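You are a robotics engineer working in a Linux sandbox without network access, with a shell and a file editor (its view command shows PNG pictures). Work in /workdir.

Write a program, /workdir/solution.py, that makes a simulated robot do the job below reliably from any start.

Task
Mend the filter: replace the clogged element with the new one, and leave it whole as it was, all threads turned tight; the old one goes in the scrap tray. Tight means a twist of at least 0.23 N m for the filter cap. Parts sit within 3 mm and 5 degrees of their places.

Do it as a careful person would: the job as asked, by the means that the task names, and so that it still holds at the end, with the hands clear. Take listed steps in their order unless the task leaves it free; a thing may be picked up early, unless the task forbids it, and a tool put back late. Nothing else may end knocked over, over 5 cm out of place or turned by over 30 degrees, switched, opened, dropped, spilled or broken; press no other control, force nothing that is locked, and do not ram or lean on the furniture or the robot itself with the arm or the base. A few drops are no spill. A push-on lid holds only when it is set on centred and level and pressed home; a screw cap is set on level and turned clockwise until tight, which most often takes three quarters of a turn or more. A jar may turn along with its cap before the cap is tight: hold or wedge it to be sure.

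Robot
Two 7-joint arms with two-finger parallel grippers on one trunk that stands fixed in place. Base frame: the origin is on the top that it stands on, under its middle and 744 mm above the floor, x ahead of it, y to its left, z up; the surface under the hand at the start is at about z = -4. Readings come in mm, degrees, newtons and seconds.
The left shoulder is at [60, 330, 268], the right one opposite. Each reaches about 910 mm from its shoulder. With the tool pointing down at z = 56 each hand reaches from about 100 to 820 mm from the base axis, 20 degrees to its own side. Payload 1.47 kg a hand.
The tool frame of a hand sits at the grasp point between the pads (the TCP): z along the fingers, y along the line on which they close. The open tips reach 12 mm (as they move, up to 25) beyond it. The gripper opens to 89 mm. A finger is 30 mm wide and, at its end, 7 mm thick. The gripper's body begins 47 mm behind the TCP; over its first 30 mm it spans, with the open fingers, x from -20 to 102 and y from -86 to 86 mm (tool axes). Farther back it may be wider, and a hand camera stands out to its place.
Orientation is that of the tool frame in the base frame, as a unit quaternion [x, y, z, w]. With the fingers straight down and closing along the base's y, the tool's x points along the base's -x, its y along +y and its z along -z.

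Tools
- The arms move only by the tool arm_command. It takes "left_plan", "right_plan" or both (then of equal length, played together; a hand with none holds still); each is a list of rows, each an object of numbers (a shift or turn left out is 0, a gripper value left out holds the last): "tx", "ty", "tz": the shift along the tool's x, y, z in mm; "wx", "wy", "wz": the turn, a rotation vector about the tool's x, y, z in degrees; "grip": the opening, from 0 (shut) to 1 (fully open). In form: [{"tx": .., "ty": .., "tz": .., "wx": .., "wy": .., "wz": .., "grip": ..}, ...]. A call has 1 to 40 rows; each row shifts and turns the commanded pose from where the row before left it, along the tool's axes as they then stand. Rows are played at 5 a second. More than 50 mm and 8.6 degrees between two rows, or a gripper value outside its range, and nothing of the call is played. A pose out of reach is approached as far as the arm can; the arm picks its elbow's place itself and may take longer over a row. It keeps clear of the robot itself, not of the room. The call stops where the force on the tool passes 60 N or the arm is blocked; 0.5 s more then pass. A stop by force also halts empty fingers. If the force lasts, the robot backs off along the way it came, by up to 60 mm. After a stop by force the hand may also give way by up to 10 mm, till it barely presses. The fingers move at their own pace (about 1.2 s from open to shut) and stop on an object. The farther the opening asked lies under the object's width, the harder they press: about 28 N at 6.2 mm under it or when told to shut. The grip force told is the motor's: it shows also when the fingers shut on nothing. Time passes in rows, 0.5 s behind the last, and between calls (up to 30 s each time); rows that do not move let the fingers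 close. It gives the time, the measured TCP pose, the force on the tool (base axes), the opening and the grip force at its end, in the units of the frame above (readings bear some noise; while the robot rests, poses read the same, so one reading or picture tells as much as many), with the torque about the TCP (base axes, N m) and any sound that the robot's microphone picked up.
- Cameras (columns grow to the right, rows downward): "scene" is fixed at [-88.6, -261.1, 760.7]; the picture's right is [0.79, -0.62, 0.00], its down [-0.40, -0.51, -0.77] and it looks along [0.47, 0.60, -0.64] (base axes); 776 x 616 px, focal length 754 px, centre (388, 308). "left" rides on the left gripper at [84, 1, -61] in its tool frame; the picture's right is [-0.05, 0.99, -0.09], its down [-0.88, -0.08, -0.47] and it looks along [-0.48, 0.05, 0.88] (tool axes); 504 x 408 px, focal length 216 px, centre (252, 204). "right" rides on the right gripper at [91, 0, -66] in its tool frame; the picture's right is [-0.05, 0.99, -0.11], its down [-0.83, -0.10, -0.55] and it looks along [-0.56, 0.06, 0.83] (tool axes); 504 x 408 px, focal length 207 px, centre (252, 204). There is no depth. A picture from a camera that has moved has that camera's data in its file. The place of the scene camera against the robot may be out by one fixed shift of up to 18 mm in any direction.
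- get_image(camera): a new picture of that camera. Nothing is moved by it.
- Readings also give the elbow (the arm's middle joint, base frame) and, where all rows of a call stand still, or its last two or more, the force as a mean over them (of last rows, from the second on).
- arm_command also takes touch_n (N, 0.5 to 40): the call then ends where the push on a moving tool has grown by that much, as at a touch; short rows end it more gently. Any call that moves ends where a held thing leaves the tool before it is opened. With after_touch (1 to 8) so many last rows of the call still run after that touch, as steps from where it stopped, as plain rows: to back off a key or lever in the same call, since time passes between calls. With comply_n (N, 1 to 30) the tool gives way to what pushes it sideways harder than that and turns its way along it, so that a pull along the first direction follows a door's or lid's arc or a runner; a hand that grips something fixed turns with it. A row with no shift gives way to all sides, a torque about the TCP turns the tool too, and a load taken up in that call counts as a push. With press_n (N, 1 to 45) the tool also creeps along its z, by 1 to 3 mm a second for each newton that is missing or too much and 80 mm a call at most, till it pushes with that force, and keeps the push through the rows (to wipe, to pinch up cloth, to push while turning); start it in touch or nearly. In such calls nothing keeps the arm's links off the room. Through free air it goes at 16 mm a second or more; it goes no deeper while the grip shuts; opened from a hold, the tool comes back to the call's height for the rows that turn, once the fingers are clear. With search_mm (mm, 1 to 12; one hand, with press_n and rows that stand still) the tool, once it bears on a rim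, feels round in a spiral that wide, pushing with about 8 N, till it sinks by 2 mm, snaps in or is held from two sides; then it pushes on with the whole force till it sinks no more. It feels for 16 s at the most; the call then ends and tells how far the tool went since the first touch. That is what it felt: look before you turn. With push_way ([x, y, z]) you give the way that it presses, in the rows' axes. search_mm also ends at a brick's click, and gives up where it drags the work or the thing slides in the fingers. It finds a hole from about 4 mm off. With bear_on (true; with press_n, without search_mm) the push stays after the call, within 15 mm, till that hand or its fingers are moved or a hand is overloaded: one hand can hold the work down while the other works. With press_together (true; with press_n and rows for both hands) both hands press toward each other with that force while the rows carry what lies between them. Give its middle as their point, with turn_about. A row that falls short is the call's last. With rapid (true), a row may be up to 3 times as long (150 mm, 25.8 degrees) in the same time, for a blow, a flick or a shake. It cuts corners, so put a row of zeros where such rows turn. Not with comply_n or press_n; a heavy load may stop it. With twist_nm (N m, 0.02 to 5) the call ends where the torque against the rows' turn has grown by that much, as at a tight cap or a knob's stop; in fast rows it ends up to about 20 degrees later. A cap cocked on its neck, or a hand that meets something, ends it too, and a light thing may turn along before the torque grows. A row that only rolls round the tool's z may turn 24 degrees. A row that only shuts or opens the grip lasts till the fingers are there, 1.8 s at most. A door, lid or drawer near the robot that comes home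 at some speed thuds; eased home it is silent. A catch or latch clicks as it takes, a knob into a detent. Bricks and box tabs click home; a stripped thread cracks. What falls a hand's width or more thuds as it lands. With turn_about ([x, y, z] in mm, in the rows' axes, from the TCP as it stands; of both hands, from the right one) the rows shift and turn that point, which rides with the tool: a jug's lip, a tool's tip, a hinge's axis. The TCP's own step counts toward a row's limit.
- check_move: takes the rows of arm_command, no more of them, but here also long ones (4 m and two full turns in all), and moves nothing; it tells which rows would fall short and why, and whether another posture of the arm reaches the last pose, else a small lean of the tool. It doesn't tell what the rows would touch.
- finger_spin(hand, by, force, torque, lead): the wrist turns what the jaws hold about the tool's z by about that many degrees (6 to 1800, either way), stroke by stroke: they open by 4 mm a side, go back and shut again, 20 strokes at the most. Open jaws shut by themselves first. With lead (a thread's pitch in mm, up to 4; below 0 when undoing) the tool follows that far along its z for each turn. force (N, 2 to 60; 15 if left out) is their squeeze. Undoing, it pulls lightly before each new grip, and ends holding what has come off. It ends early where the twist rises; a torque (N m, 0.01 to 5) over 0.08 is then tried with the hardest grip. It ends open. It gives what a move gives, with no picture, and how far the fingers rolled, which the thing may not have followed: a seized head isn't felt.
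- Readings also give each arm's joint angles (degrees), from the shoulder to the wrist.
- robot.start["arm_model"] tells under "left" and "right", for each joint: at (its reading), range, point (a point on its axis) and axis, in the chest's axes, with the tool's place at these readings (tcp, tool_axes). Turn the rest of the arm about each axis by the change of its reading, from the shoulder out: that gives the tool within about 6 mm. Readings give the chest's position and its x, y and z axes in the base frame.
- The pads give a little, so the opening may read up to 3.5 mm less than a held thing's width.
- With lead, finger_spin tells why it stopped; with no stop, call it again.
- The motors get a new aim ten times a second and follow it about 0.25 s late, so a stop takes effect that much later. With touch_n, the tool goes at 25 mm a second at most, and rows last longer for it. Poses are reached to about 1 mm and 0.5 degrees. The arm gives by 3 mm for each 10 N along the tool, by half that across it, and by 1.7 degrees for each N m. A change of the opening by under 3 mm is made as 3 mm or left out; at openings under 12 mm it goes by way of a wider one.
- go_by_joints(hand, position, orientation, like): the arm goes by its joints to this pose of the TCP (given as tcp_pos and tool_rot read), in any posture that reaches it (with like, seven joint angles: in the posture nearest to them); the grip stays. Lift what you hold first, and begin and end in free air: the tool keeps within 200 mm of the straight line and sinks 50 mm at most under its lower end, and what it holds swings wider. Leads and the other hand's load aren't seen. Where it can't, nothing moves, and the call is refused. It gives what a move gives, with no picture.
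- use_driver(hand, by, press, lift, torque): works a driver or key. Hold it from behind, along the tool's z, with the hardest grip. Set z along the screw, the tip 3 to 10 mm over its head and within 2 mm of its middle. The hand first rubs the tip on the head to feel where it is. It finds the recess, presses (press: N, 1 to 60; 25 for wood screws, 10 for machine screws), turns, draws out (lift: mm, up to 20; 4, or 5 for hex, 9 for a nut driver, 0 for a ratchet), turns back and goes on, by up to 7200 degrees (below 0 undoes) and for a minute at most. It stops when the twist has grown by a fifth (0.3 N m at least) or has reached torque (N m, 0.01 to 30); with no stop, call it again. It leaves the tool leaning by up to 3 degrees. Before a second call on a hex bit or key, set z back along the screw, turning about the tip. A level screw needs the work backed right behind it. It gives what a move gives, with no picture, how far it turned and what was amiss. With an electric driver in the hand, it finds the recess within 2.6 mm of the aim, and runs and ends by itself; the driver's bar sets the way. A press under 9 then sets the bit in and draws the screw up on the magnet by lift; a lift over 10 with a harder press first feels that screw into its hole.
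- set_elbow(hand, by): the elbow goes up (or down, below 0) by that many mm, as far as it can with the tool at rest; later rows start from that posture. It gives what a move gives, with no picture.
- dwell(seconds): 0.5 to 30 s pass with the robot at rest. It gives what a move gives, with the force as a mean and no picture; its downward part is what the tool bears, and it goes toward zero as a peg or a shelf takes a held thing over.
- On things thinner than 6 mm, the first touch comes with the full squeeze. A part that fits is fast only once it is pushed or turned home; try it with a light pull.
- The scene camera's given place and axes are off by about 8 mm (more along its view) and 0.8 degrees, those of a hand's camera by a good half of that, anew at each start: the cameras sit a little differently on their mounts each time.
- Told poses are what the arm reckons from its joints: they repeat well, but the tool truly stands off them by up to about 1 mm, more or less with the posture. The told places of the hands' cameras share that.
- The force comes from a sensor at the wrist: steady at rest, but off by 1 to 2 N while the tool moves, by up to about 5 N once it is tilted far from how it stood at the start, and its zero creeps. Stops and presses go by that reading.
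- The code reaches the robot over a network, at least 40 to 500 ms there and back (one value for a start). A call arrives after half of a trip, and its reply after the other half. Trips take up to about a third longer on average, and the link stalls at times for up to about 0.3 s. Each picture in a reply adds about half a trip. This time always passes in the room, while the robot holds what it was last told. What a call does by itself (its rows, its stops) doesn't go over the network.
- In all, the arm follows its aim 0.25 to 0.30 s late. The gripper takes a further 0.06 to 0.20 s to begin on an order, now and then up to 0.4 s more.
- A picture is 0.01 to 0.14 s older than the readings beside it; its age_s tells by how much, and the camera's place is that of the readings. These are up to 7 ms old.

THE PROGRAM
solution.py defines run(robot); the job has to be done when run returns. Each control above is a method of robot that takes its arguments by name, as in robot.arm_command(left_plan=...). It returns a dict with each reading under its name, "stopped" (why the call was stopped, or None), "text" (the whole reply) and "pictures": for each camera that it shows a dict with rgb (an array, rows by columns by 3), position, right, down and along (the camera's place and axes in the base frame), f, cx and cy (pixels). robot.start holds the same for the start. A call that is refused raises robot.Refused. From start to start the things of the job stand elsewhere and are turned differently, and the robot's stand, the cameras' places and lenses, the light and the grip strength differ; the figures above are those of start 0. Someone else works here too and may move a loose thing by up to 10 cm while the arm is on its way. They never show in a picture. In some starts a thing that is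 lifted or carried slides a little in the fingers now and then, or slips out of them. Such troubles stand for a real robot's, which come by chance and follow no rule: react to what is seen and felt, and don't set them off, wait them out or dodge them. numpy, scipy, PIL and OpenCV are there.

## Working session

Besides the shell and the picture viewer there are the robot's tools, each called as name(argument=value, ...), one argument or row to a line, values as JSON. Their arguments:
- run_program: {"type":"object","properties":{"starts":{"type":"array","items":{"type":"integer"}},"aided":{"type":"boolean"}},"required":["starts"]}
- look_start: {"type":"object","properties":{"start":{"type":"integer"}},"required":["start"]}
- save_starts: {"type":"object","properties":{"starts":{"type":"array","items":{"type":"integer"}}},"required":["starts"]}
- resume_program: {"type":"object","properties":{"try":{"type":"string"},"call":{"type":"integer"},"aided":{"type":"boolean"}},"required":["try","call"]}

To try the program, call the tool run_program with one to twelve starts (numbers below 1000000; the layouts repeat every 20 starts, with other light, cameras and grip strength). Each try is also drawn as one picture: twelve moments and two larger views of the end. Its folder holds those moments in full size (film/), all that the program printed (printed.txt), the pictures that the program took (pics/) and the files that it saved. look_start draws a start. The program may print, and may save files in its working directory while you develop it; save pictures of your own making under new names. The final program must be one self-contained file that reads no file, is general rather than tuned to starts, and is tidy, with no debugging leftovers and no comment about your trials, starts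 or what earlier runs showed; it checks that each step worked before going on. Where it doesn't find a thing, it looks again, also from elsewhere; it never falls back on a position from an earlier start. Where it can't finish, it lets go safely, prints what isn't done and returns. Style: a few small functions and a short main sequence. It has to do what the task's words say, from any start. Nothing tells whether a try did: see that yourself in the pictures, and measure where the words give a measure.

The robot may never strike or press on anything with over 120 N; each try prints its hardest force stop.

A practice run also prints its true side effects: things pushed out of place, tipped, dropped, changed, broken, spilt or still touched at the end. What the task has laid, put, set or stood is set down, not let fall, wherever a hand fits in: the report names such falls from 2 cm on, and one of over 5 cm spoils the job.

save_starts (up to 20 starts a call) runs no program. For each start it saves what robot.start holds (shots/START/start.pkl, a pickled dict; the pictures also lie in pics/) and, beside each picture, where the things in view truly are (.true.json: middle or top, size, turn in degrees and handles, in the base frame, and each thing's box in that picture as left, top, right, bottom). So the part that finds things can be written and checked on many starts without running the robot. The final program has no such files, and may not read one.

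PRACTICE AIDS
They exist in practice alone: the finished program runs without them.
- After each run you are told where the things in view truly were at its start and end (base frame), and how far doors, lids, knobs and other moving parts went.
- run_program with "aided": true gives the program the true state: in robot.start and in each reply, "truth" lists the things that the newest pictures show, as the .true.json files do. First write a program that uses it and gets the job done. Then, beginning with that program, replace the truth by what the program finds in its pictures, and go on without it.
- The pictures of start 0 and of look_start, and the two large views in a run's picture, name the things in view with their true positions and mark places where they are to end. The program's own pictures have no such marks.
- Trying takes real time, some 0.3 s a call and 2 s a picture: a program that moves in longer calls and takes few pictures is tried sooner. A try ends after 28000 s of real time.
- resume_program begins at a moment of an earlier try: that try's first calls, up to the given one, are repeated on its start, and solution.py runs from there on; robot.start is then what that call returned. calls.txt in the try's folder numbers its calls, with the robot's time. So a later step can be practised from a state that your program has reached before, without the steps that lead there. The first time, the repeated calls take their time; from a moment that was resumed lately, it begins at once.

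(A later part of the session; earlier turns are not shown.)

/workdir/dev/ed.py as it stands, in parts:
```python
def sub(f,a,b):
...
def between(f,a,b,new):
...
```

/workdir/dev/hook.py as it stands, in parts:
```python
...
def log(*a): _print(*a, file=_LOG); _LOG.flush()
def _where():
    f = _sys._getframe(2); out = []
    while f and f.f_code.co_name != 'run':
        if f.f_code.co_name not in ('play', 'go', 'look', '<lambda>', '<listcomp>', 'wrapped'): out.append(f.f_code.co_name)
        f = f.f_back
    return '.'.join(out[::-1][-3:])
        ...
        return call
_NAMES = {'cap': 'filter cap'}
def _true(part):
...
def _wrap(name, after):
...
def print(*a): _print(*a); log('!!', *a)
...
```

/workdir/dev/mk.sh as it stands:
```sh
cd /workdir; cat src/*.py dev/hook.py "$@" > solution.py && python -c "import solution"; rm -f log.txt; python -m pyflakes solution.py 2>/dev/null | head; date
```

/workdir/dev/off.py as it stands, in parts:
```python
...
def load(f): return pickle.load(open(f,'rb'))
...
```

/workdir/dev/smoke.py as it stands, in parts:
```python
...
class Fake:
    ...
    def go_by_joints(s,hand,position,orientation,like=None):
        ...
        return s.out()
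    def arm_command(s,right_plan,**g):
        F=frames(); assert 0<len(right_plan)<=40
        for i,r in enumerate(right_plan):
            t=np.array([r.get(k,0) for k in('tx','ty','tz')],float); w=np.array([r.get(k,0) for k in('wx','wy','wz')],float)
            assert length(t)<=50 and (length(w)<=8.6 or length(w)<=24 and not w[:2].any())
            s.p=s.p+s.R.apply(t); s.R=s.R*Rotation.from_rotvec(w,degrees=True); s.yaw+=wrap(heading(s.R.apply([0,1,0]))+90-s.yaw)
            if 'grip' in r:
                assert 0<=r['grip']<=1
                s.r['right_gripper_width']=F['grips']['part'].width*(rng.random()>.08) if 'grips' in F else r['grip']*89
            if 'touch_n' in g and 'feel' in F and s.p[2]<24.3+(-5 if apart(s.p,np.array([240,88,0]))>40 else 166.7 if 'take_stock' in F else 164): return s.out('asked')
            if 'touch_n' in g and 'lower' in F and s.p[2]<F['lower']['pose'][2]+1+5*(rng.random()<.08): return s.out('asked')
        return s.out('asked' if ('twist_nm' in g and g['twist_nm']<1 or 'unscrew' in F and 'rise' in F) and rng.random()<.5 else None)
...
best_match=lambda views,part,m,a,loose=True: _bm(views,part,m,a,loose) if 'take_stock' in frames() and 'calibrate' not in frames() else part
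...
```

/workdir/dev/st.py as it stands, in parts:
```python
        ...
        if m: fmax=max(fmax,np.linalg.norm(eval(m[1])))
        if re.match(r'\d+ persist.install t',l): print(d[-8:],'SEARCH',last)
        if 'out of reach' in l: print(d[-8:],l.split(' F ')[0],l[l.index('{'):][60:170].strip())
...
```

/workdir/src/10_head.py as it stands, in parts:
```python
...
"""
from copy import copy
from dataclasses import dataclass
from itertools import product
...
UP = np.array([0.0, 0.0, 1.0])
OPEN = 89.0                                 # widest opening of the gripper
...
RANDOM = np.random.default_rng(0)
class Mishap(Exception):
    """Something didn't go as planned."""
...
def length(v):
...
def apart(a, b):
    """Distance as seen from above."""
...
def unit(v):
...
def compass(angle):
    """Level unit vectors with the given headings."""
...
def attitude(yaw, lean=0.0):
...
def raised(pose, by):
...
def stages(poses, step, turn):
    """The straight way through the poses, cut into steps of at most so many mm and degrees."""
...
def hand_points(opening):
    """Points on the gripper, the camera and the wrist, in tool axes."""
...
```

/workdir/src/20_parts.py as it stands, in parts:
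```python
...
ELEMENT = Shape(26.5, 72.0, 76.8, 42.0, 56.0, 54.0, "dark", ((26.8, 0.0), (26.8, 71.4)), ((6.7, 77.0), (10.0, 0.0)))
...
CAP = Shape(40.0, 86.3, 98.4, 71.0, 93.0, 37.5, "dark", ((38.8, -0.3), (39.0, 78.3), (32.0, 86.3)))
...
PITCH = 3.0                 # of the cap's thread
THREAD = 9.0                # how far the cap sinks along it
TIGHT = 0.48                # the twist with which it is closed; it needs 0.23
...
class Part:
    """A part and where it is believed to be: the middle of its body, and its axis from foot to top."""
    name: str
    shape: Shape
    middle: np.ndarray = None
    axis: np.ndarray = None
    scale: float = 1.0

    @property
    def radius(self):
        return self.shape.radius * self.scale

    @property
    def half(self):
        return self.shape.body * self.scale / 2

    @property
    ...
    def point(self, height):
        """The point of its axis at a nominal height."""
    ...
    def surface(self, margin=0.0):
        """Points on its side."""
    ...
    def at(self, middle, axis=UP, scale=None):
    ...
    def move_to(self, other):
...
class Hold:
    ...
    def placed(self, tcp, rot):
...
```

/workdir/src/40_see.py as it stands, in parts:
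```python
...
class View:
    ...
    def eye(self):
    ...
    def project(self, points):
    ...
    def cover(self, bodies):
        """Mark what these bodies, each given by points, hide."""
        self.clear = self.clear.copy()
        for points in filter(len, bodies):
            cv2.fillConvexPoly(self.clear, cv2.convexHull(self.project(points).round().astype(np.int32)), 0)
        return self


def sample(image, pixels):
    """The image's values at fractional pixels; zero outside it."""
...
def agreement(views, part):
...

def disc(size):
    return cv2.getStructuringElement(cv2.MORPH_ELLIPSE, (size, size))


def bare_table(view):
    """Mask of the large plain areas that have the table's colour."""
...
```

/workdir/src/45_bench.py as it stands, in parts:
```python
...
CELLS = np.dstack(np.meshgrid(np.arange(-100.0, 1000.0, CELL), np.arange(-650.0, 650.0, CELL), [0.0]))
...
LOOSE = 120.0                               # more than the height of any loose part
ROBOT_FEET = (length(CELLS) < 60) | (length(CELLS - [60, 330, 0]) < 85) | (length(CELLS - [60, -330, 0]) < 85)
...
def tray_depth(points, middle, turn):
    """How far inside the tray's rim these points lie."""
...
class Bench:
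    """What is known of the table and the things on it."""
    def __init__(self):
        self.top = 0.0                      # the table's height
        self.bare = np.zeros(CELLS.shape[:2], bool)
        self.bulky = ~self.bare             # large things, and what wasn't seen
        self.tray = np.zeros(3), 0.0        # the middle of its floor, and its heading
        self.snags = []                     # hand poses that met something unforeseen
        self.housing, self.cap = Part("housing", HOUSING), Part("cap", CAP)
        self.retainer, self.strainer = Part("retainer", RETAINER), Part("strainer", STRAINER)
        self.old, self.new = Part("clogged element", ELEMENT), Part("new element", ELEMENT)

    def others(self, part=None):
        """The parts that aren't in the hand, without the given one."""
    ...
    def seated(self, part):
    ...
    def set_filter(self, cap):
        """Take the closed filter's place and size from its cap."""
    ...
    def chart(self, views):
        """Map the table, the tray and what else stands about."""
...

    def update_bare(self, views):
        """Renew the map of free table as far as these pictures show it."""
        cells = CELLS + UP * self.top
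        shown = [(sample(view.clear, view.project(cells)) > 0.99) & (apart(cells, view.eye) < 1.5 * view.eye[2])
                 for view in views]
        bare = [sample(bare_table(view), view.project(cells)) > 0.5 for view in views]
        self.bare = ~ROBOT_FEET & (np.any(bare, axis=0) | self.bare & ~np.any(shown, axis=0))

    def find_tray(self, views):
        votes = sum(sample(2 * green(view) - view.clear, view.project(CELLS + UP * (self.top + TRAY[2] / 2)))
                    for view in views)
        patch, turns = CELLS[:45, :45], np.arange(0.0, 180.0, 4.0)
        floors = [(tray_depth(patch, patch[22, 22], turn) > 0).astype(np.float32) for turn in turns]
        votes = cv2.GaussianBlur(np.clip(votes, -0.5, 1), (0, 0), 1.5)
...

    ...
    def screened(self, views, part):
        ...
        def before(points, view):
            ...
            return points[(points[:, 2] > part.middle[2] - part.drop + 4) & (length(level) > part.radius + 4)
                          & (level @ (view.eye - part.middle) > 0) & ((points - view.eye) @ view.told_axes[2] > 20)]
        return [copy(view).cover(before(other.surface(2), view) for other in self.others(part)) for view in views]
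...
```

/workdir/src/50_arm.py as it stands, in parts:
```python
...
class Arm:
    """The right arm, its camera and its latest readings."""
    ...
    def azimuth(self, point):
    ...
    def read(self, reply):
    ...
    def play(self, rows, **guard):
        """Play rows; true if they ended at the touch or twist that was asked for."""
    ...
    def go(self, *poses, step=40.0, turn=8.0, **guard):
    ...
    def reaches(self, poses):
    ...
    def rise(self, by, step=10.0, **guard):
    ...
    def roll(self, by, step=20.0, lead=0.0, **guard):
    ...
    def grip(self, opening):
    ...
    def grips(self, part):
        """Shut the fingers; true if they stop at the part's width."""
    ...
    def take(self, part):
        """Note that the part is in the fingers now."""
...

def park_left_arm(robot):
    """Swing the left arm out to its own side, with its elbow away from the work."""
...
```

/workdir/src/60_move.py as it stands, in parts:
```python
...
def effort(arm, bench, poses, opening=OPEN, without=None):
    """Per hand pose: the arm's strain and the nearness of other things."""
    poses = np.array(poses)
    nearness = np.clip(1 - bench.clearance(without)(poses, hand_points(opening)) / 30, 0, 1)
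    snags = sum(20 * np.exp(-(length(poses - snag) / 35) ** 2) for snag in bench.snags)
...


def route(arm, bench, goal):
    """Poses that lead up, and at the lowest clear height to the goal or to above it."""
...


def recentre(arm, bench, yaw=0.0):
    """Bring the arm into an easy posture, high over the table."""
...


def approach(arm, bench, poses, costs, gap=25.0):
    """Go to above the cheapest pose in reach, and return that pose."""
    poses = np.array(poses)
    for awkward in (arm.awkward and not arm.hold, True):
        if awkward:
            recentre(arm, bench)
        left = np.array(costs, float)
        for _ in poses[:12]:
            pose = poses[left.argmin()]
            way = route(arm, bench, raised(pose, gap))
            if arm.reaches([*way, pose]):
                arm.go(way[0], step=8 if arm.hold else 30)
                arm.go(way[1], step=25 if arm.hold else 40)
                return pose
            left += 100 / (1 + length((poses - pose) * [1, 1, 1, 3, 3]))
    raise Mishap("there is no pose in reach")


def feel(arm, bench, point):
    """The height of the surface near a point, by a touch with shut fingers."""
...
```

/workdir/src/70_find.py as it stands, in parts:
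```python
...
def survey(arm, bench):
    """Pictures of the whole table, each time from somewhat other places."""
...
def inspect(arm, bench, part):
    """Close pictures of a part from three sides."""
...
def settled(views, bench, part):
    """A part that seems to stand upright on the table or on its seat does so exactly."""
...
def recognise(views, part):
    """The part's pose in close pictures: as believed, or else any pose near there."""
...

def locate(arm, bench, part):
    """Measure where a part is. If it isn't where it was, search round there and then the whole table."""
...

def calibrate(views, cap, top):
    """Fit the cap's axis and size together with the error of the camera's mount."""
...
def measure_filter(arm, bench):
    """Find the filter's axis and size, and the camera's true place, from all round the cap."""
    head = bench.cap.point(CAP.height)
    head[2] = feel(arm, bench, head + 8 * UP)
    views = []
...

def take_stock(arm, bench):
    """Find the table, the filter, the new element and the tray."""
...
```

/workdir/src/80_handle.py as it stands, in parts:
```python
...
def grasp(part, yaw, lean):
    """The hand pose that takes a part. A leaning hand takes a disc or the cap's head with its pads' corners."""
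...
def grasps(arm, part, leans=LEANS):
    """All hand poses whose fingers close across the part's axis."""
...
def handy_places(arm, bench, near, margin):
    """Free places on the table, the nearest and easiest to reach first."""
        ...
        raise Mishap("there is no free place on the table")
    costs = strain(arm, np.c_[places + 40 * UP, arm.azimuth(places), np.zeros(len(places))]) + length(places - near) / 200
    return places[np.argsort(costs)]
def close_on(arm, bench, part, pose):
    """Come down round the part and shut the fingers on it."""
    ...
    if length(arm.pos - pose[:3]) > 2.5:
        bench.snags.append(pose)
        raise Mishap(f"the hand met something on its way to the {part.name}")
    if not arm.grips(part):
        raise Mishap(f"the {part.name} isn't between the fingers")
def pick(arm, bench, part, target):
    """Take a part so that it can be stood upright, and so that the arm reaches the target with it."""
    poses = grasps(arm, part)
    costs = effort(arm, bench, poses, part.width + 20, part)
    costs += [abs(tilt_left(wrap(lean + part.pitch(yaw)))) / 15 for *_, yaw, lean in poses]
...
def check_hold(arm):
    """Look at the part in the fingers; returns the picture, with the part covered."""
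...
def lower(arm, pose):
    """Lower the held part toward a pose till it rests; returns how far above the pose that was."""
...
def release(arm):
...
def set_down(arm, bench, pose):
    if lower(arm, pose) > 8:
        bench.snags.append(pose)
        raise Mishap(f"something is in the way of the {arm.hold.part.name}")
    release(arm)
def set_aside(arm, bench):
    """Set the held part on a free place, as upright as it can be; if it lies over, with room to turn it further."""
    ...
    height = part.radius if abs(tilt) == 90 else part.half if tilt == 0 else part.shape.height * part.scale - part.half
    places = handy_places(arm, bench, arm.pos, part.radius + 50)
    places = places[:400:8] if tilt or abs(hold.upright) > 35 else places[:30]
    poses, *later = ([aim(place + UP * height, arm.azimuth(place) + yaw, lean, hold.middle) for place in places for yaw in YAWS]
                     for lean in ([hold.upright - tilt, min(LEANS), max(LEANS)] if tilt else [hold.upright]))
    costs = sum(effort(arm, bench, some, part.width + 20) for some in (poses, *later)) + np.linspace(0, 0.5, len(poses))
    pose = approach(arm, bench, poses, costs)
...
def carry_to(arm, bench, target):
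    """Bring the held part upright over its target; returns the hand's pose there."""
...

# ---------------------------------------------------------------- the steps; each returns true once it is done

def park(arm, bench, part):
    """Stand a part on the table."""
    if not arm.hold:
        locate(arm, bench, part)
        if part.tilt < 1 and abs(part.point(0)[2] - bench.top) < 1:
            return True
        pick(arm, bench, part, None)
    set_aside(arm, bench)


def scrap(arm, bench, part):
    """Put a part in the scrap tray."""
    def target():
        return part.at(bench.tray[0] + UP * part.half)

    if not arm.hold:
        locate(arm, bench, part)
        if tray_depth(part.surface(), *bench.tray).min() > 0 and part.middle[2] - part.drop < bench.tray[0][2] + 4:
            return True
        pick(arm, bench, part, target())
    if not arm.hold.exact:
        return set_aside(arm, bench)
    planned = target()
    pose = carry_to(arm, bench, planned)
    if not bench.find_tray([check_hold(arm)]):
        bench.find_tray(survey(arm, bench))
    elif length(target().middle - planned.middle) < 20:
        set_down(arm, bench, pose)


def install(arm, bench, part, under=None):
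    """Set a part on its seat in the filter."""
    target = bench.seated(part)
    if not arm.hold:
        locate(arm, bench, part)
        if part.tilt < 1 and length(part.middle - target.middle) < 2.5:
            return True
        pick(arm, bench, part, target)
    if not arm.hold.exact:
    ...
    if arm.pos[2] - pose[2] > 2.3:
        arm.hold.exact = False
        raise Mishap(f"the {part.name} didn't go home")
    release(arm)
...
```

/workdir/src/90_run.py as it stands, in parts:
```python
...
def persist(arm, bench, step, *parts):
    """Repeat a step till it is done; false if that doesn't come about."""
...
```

```bash
cd /workdir && python - <<'E'
exec(open('dev/ed.py').read())
sub('10_head.py',"from copy import copy\n","from contextlib import suppress\nfrom copy import copy\n")
sub('20_parts.py',"    scale: float = 1.0\n","    scale: float = 1.0\n    fell: bool = False      # it slipped out of the fingers and hasn't been taken up since\n")
sub('40_see.py',"def disc(size)",'''def amberness(views, part):
    """How much redder than blue an element's paper is: about 0.3 when it is new, and 0.05 when clogged."""
    def facing_side(view):
        sight = view.eye - part.middle
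        return part.point(np.arange(40.0, 64.0)[:, None]) + part.radius * unit(sight - part.axis * (sight @ part.axis))
    return max(np.mean(sample(view.rgb, view.project(facing_side(view))) @ [1, 0, -1]) for view in views)


def disc(size)''')

f='45_bench.py'
sub(f,"        self.snags = [] ","        self.closed = None                  # the height of the cap's head at the start\n        self.shaken = False                 # a mishap may have undone the step before\n        self.snags = [] ")
between(f,"    def update_bare","    def find_tray",'''    def update_bare(self, views):
        """Renew the map of free table as far as these pictures show it."""
        cells, shown, bare = CELLS + UP * self.top, False, False
        for view in views:
            pixels, near = view.project(cells), apart(cells, view.eye) < 1.7 * view.eye[2]
            beside_parts = copy(view).cover(part.surface(4) for part in self.others()).clear
            shown |= near & (sample(beside_parts, pixels) > 0.99)
            bare |= near & (sample(bare_table(view), pixels) > 0.5)
        self.bare = ~ROBOT_FEET & (bare | self.bare & ~shown)

''')
sub(f," & ((points - view.eye) @ view.told_axes[2] > 20)]","]")
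sub('40_see.py','''        for points in filter(len, bodies):
            cv2.fillConvexPoly(self.clear, cv2.convexHull(self.project(points).round().astype(np.int32)), 0)
''','''        for points in bodies:
            ahead = points[(points - self.eye) @ self.told_axes[2] > 10]
            if len(ahead):
                cv2.fillConvexPoly(self.clear, cv2.convexHull(self.project(ahead).round().astype(np.int32)), 0)
''')

between('50_arm.py',"def park_left_arm",None,"")
s=open('src/50_arm.py').read().rstrip()+"\n\n\n"; open('src/50_arm.py','w').write(s)

f='60_move.py'
between(f,"def route","def recentre",'''def route(arm, bench, goal, clearance=None):
    """Poses that lead up, and at the lowest clear height to the goal or to above it."""
    points, clearance = hand_points(arm.opening), clearance or bench.clearance()
    if arm.hold:
        points = np.vstack([points, arm.hold.placed(0, Rotation.identity()).surface()])
    lowest = bench.top + LOOSE - min(attitude(0, lean).apply(points)[:, 2].min() for lean in (arm.lean, goal[4]))
    for z in np.arange(lowest, 450, 10):
        way = [raised(pose, max(z - pose[2], 0)) for pose in (arm.pose, goal)]
        if clearance(raised(stages(way, 15, 8), -6), points).min() > 15:
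            break
    return way


def plans(arm, bench, poses, costs, gap):
    """Ways to a few cheap poses that differ from each other; low ways come first."""
    poses, penalty, clearance, found = np.array(poses), 0.0, bench.clearance(), {}
    for _ in poses[:16]:
        best = np.argmin(np.add(costs, penalty))
        found[best] = [*route(arm, bench, raised(poses[best], gap), clearance), poses[best]]
        penalty += 60 / (1 + length((poses - poses[best]) * [1, 1, 1, 3, 3]))
    return [found[i] for i in sorted(found, key=lambda i: costs[i] + found[i][1][2] / 80)]


''')
between(f,"    poses = np.array(poses)\n    for awkward","    raise Mishap(\"there is no pose",'''    for awkward in (arm.awkward and not arm.hold, True):
        if awkward:
            recentre(arm, bench)
        for up, over, pose in plans(arm, bench, poses, costs, gap):
            if arm.reaches([up, over, pose]):
                if up[2] > arm.pos[2]:
                    arm.go(up, step=8 if arm.hold else 30)
                arm.go(over, step=25 if arm.hold else 40)
                return pose
''')

f='70_find.py'
between(f,"def locate","def calibrate",'''def identify(views, bench, part, found):
    """Which part was found; the two elements differ only in their paper."""
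    if part.shape is not ELEMENT:
        return part
    return bench.new if amberness(views, found) > (0.11 if part is bench.new else 0.2) else bench.old


def locate(arm, bench, part):
    """Measure where a part is. If it isn't where it was, search in turn round there and on the whole table."""
    for searches in range(6):
        views = inspect(arm, bench, part)
        screened = bench.screened(views, part)
        found = recognise(screened, part)
        if agreement(screened, found) > 0.5:
            which = identify(views, bench, part, found) if searches else part
            which.move_to(settled(screened, bench, found))
            if which is part:
                return
        part.move_to(bench.search(survey(arm, bench) if searches % 2 else views, part))
    raise Mishap(f"the {part.name} isn't to be found")


''')
sub(f,"    head[2] = feel(","    head[2] = bench.closed = feel(")
between(f,"def take_stock",None,"")
s=open('src/'+f).read().rstrip()+"\n\n\n"; open('src/'+f,'w').write(s)

f='80_handle.py'
sub(f,"length(places - near) / 200","apart(places, near) / 150")
sub(f,'''        bench.snags.append(pose)
        raise Mishap(f"the hand met''','''        bench.snags.append(pose)
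        arm.rise(20)
        raise Mishap(f"the hand met''')
sub(f,"    if lower(arm, pose) > 8:\n        bench.snags.append(pose)\n","    if lower(arm, pose) > (8 if arm.hold.exact else 25):\n        bench.snags.append(pose)\n        arm.hold.exact = False\n")
sub(f,"part.radius + 50)","part.radius + 40)")
sub(f,"places[:400:8] if tilt or abs(hold.upright) > 35 else places[:30]","places[:900:9] if tilt or abs(hold.upright) > 25 else places[:150:3]")
sub(f,"np.linspace(0, 0.5, len(poses))","apart(np.array(poses), arm.pose) / 200")
between(f,"# ---------------------------------------------------------------- the steps",None,'''def push_home(arm, pose):
    """Lower the held part onto its seat. If it catches, push a little harder, then feel round for the hole."""
    gap = lower(arm, pose)
    for search in (False, True):
        if gap > 2:
            if search:
                arm.play([{}] * 3, press_n=8, search_mm=4, push_way=arm.rot.inv().apply(-UP).tolist())
            arm.rise(-gap - 8, step=2, touch_n=12)
            gap = arm.pos[2] - pose[2]
    return abs(gap) < 2.5


def take_head(arm, bench, yaw):
    """Grip the head of the cap on the filter, with the wrist wound to one side."""
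    pose = grasp(bench.cap, arm.azimuth(bench.cap.middle) + yaw, 0)
    pose[:2] = bench.housing.middle[:2]
    if length(arm.pos - pose[:3]) > 5:
        return close_on(arm, bench, bench.cap, approach(arm, bench, [pose], [0]))
    arm.grip(bench.cap.width + 20)
    arm.roll(arm.yaw - pose[3])
    arm.go(pose)
    if not arm.grips(bench.cap):
        raise Mishap("the cap isn't between the fingers")


def turn_cap(arm, bench, by, step, twist):
    """Turn the gripped cap along its thread; true if the twist grew by this much."""
    start = arm.yaw
    stopped = arm.roll(by, step, PITCH, twist_nm=twist)
    bench.cap.middle = bench.cap.middle + UP * PITCH * (arm.yaw - start) / 360
    return stopped


def unscrew(arm, bench):
    """Turn the cap stroke by stroke till it follows a light pull; ends holding it."""
    for _ in range(8):
        take_head(arm, bench, -120)
        if turn_cap(arm, bench, -240, 20, 2.0):
            break
        start = arm.pos
        if not arm.rise(10, step=2, touch_n=6):
            bench.cap.middle = bench.cap.middle + arm.pos - start
            return arm.take(bench.cap)
    raise Mishap("the cap doesn't come off")


def tighten(arm, bench):
    """Turn the cap down till it begins to bind, then slowly on; true if it reaches the closing twist."""
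    for _ in range(8):
        take_head(arm, bench, 120)
        if turn_cap(arm, bench, 240, 12, 0.12):
            take_head(arm, bench, 120)
            for _ in range(25):
                if turn_cap(arm, bench, 8, 0.5, max(TIGHT - max(arm.twist, 0), 0.05)):
                    return True
    return False


''')
open('src/90_run.py','w').write('''# ---------------------------------------------------------------- the steps
# A step is called again and again till it answers DONE, or BACK to have the step before it checked.

DONE, BACK = 1, -1


def park_left_arm(arm, bench):
    """Lift the left hand and swing it out to its own side, with the elbow away from the work."""
    arm.robot.arm_command(left_plan=[{"tz": -20}] * 3)
    place = [295, 737, 400] + RANDOM.uniform(-10, 10, 3)
    reply = arm.robot.go_by_joints(hand="left", position=place.tolist(), orientation=attitude(180).as_quat().tolist(),
                                   like=[-150, 0, 90, 90, 0, 90, 120])
    if length(reply["left_tcp_pos"] - place) < 50:
        return DONE


def take_stock(arm, bench):
    """Find the table, the filter, the new element and the tray."""
    arm.camera.error = np.zeros(6)
    views = survey(arm, bench)
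    bench.chart(views)
    middles = CELLS[~bench.bulky] + UP * (bench.top + CAP.seat - THREAD + CAP.body / 2)
    bench.set_filter(best_match(views, bench.cap, middles, UP, loose=False))
    bench.new.move_to(bench.search(views, bench.new))
    bench.top = feel(arm, bench, handy_places(arm, bench, bench.cap.middle, 70)[0])
    measure_filter(arm, bench)
    bench.chart(views)
    bench.new.move_to(bench.search(views, bench.new))
    return DONE


def take_off(arm, bench, part):
    """Take a part off the filter and stand it on the table."""
    if not arm.hold:
        locate(arm, bench, part)
        if part.tilt < 1 and abs(part.point(0)[2] - bench.top) < 3:
            return DONE
        if part is bench.cap and part.tilt < 1 and apart(part.middle, bench.housing.middle) < 4:
            unscrew(arm, bench)
        else:
            pick(arm, bench, part, None)
    set_aside(arm, bench)


def scrap(arm, bench, part):
    """Stand a part in the scrap tray."""
    def target():
        return part.at(bench.tray[0] + UP * part.half)

    if not arm.hold:
        locate(arm, bench, part)
        if tray_depth(part.surface(), *bench.tray).min() > 0 and not part.fell:
            return DONE
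        pick(arm, bench, part, target())
    if not arm.hold.exact:
        return set_aside(arm, bench)
    planned = target()
    pose = carry_to(arm, bench, planned)
    if not bench.find_tray([check_hold(arm)]):
        set_aside(arm, bench)
        bench.find_tray(survey(arm, bench))
    elif apart(target().middle, planned.middle) < 20:
        set_down(arm, bench, pose)


def install(arm, bench, part):
    """Set a part on its seat in the filter."""
    target = bench.seated(part)
    if not arm.hold:
        locate(arm, bench, part)
        if part.tilt < 1 and length(part.middle - target.middle) < 2.5 and not part.fell:
            return DONE
        if bench.shaken and apart(part.middle, target.middle) > 70:
            return BACK
        pick(arm, bench, part, target)
    if not arm.hold.exact:
        return set_aside(arm, bench)
    pose = carry_to(arm, bench, target)
    check_hold(arm)
    if not push_home(arm, pose):
        raise Mishap(f"the {part.name} didn't go home")
    release(arm)


def screw_on(arm, bench):
    """Tighten the cap and feel that it is as far down as it was; if not, take it off again."""
    tight = tighten(arm, bench)
    arm.grip(bench.cap.width + 20)
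    arm.rise(40)
    if tight and feel(arm, bench, bench.cap.point(CAP.height)) < bench.closed + 1:
        return DONE
    print("Trying again: the cap didn't run down its thread")
    bench.shaken = True
    locate(arm, bench, bench.cap)
    unscrew(arm, bench)
    arm.hold.exact = False
    return BACK


def withdraw(arm, bench):
    """Set down what is held, on a free place or else straight below, and lift the open hand clear."""
    if arm.hold:
        with suppress(Mishap):
            set_aside(arm, bench)
    if arm.hold:
        arm.rise(bench.top - arm.pos[2], step=5, touch_n=6)
        release(arm)
    recentre(arm, bench)
    arm.grip(OPEN)
    return DONE


# ---------------------------------------------------------------- the job

def regain(arm, bench):
    """After a mishap: expect a lost part under the hand, doubt a held one, and free empty fingers."""
    if arm.hold and arm.grips(arm.hold.part):
        arm.hold.exact = False
        return
    if arm.hold:
        part, arm.hold = arm.hold.part, None
        on_table = part.at(np.r_[arm.pos[:2], bench.top + part.half])
        part.move_to(on_table if apart(arm.pos, bench.housing.middle) > 60 else bench.seated(part))
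        part.fell = True
    arm.grip(arm.opening + 14)


def work(arm, bench, steps):
    """Go through the steps, starting anew after each mishap; returns those that stay undone."""
    done = 0
    for _ in range(8 * len(steps)):
        if done == len(steps):
            break
        _, step, *parts = steps[done]
        try:
            answer = step(arm, bench, *parts)
            done += answer or 0
            bench.shaken &= answer != DONE
        except (Mishap, arm.robot.Refused) as trouble:
            print(f"Trying again: {trouble}")
            bench.shaken = True
            with suppress(Mishap):
                regain(arm, bench)
    return [step[0] for step in steps[done:]]


def run(robot):
    arm, bench = Arm(robot), Bench()
    undone = work(arm, bench, [
        ("move the left arm aside", park_left_arm),
        ("find the filter, the new element and the tray", take_stock),
        ("take off the cap", take_off, bench.cap),
        ("take off the retainer", take_off, bench.retainer),
        ("take off the strainer", take_off, bench.strainer),
        ("put the clogged element in the scrap tray", scrap, bench.old),
        ("fit the new element", install, bench.new),
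        ("refit the strainer", install, bench.strainer),
        ("refit the retainer", install, bench.retainer),
        ("set the cap on", install, bench.cap),
        ("screw the cap tight", screw_on)])
    undone += work(arm, bench, [("lift the hand clear", withdraw)])
    print("Not done: " + "; ".join(undone) if undone else "The filter is mended.")
''')
sub(f,"        arm.hold.exact = False\n","")
sub(f,"    poses = grasps(arm, part)\n","    poses, part.fell = grasps(arm, part), False\n")
s=open('dev/hook.py').read()
s=s.replace("'<listcomp>', 'wrapped')","'<listcomp>', 'wrapped', 'work')")
open('dev/hook.py','w').write(s)
s=open('dev/st.py').read()
s=s.replace(r"r'\d+ persist.install t'",r"r'\d+ install.push_home(.rise)? t'").replace("'SEARCH',last","'SEARCH',last,l[:90]")
open('dev/st.py','w').write(s)
E
time python dev/smoke.py | sort | uniq -c; python dev/smoke.py 1 | sort | uniq -c
```

```text
Traceback (most recent call last):
  File "/workdir/dev/smoke.py", line 56, in <module>
    R=Fake(); run(R); print(R.n,'calls')
              ~~~^^^
  File "<string>", line 1170, in run
  File "<string>", line 1157, in work
  File "<string>", line 1030, in park_left_arm
TypeError: Fake.arm_command() missing 1 required positional argument: 'right_plan'

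real	0m0.469s
user	0m0.585s
sys	0m0.063s
Traceback (most recent call last):
  File "/workdir/dev/smoke.py", line 56, in <module>
    R=Fake(); run(R); print(R.n,'calls')
              ~~~^^^
  File "<string>", line 1170, in run
  File "<string>", line 1157, in work
  File "<string>", line 1030, in park_left_arm
TypeError: Fake.arm_command() missing 1 required positional argument: 'right_plan'
```

```bash
cd /workdir && sed -i 's/def arm_command(s,right_plan,\*\*g):/def arm_command(s,right_plan=[{}],**g):/; s/        if hand==.right.: s.p/        s.r["left_tcp_pos"]=position\n&/' dev/smoke.py && python dev/smoke.py | sort | uniq -c; python dev/smoke.py 1 | sort | uniq -c
python - <<'E'
import json,glob
T={}
for s in range(20):
    for f in glob.glob(f'shots/{s}/**/*.true.json',recursive=True):
        j=json.load(open(f)); j=j if isinstance(j,list) else [v for v in j.values() if isinstance(v,list)][0]
        for o in j:
            if o['name']=='filter cap': T[s]=o['centre'][:2]
print(T)
open('dev/inj.py','w').write('_LAYOUTS = %r\n'%T+'''
_PLAN = {}
def _todo(kind, part):
    if 'layout' not in _PLAN:
        c = _ROBOT[0].cap0; _PLAN['layout'] = min(_LAYOUTS, key=lambda k: length(np.subtract(_LAYOUTS[k], c)))
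        _PLAN['left'] = SCEN.get(_PLAN['layout'], '').split()
    for e in _PLAN['left']:
        k, n, *arg = e.split(':')
        if k == kind and part.name.startswith(n):
            _PLAN['left'].remove(e); log('!! INJECT', e); return float(arg[0]) if arg else 1.0
_ROBOT = []
def _note(r, arm, bench): arm.robot.cap0 = bench.cap.middle[:2]; _ROBOT.append(arm.robot); _ROBOT.append(bench)
_wrap('measure_filter', _note)
_check_hold = check_hold
def check_hold(arm):
    part = arm.hold.part; w = _where()
    if 'set_aside' in w:
        a = _todo('lay', part)
        if a:
            arm.go(np.r_[arm.pos[:2], arm.pos[2], arm.azimuth(arm.pos) + 90, 0]); arm.go(np.r_[arm.pose[:4], 50])
            if a > 1: arm.rise(a - arm.pos[2], step=5, touch_n=4)
            else: arm.rise(-arm.pos[2], step=5, touch_n=4)
            arm.grip(OPEN); arm.rise(120)
        elif _todo('drop', part): arm.grip(OPEN)
    else:
        d = _todo('over', part)
        if d: arm.go(arm.pose + [d, 0, 0, 0, 0]); arm.grip(OPEN); arm.rise(25)
    return _check_hold(arm)
_push_home = push_home
def push_home(arm, pose):
    d = _todo('off', arm.hold.part)
    return _push_home(arm, pose + np.r_[compass(RANDOM.uniform(0, 360)) * (d or 0), 0, 0])
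''')
E
cat > dev/scen.py <<'E'
SCEN = {0: 'lay:cap', 6: 'lay:ret lay:str', 8: 'lay:clog', 10: 'off:new:2 off:str:2 off:ret:2.5 off:cap:3', 14: 'off:new:3.5 off:str:3.5 off:ret:4 off:cap:5',
        16: 'over:clog:5 over:str:15', 18: 'over:new:20 over:ret:15', 19: 'over:cap:15', 2: 'drop:cap drop:ret drop:str', 1: 'lay:ret:90 lay:str:90'}
E
bash dev/mk.sh dev/inj.py dev/scen.py
```

```text
      1 418 calls
      1 The filter is mended.
      1 529 calls
      1 The filter is mended.
      1 Trying again: the strainer isn't between the fingers
{0: [290.0, 160.0], 1: [245.0, 57.0], 2: [240.0, 88.0], 3: [318.0, -91.0], 4: [274.0, 120.0], 5: [311.0, 35.0], 6: [178.0, 78.0], 7: [293.0, 33.0], 8: [297.0, 18.0], 9: [258.0, 139.0], 10: [274.0, 22.0], 11: [535.0, 25.0], 12: [250.0, 160.0], 13: [243.0, 20.0], 14: [277.0, 172.0], 15: [278.0, 147.0], 16: [286.0, 90.0], 17: [314.0, 94.0], 18: [305.0, 7.0], 19: [320.0, 36.0]}
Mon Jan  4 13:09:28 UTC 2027
```

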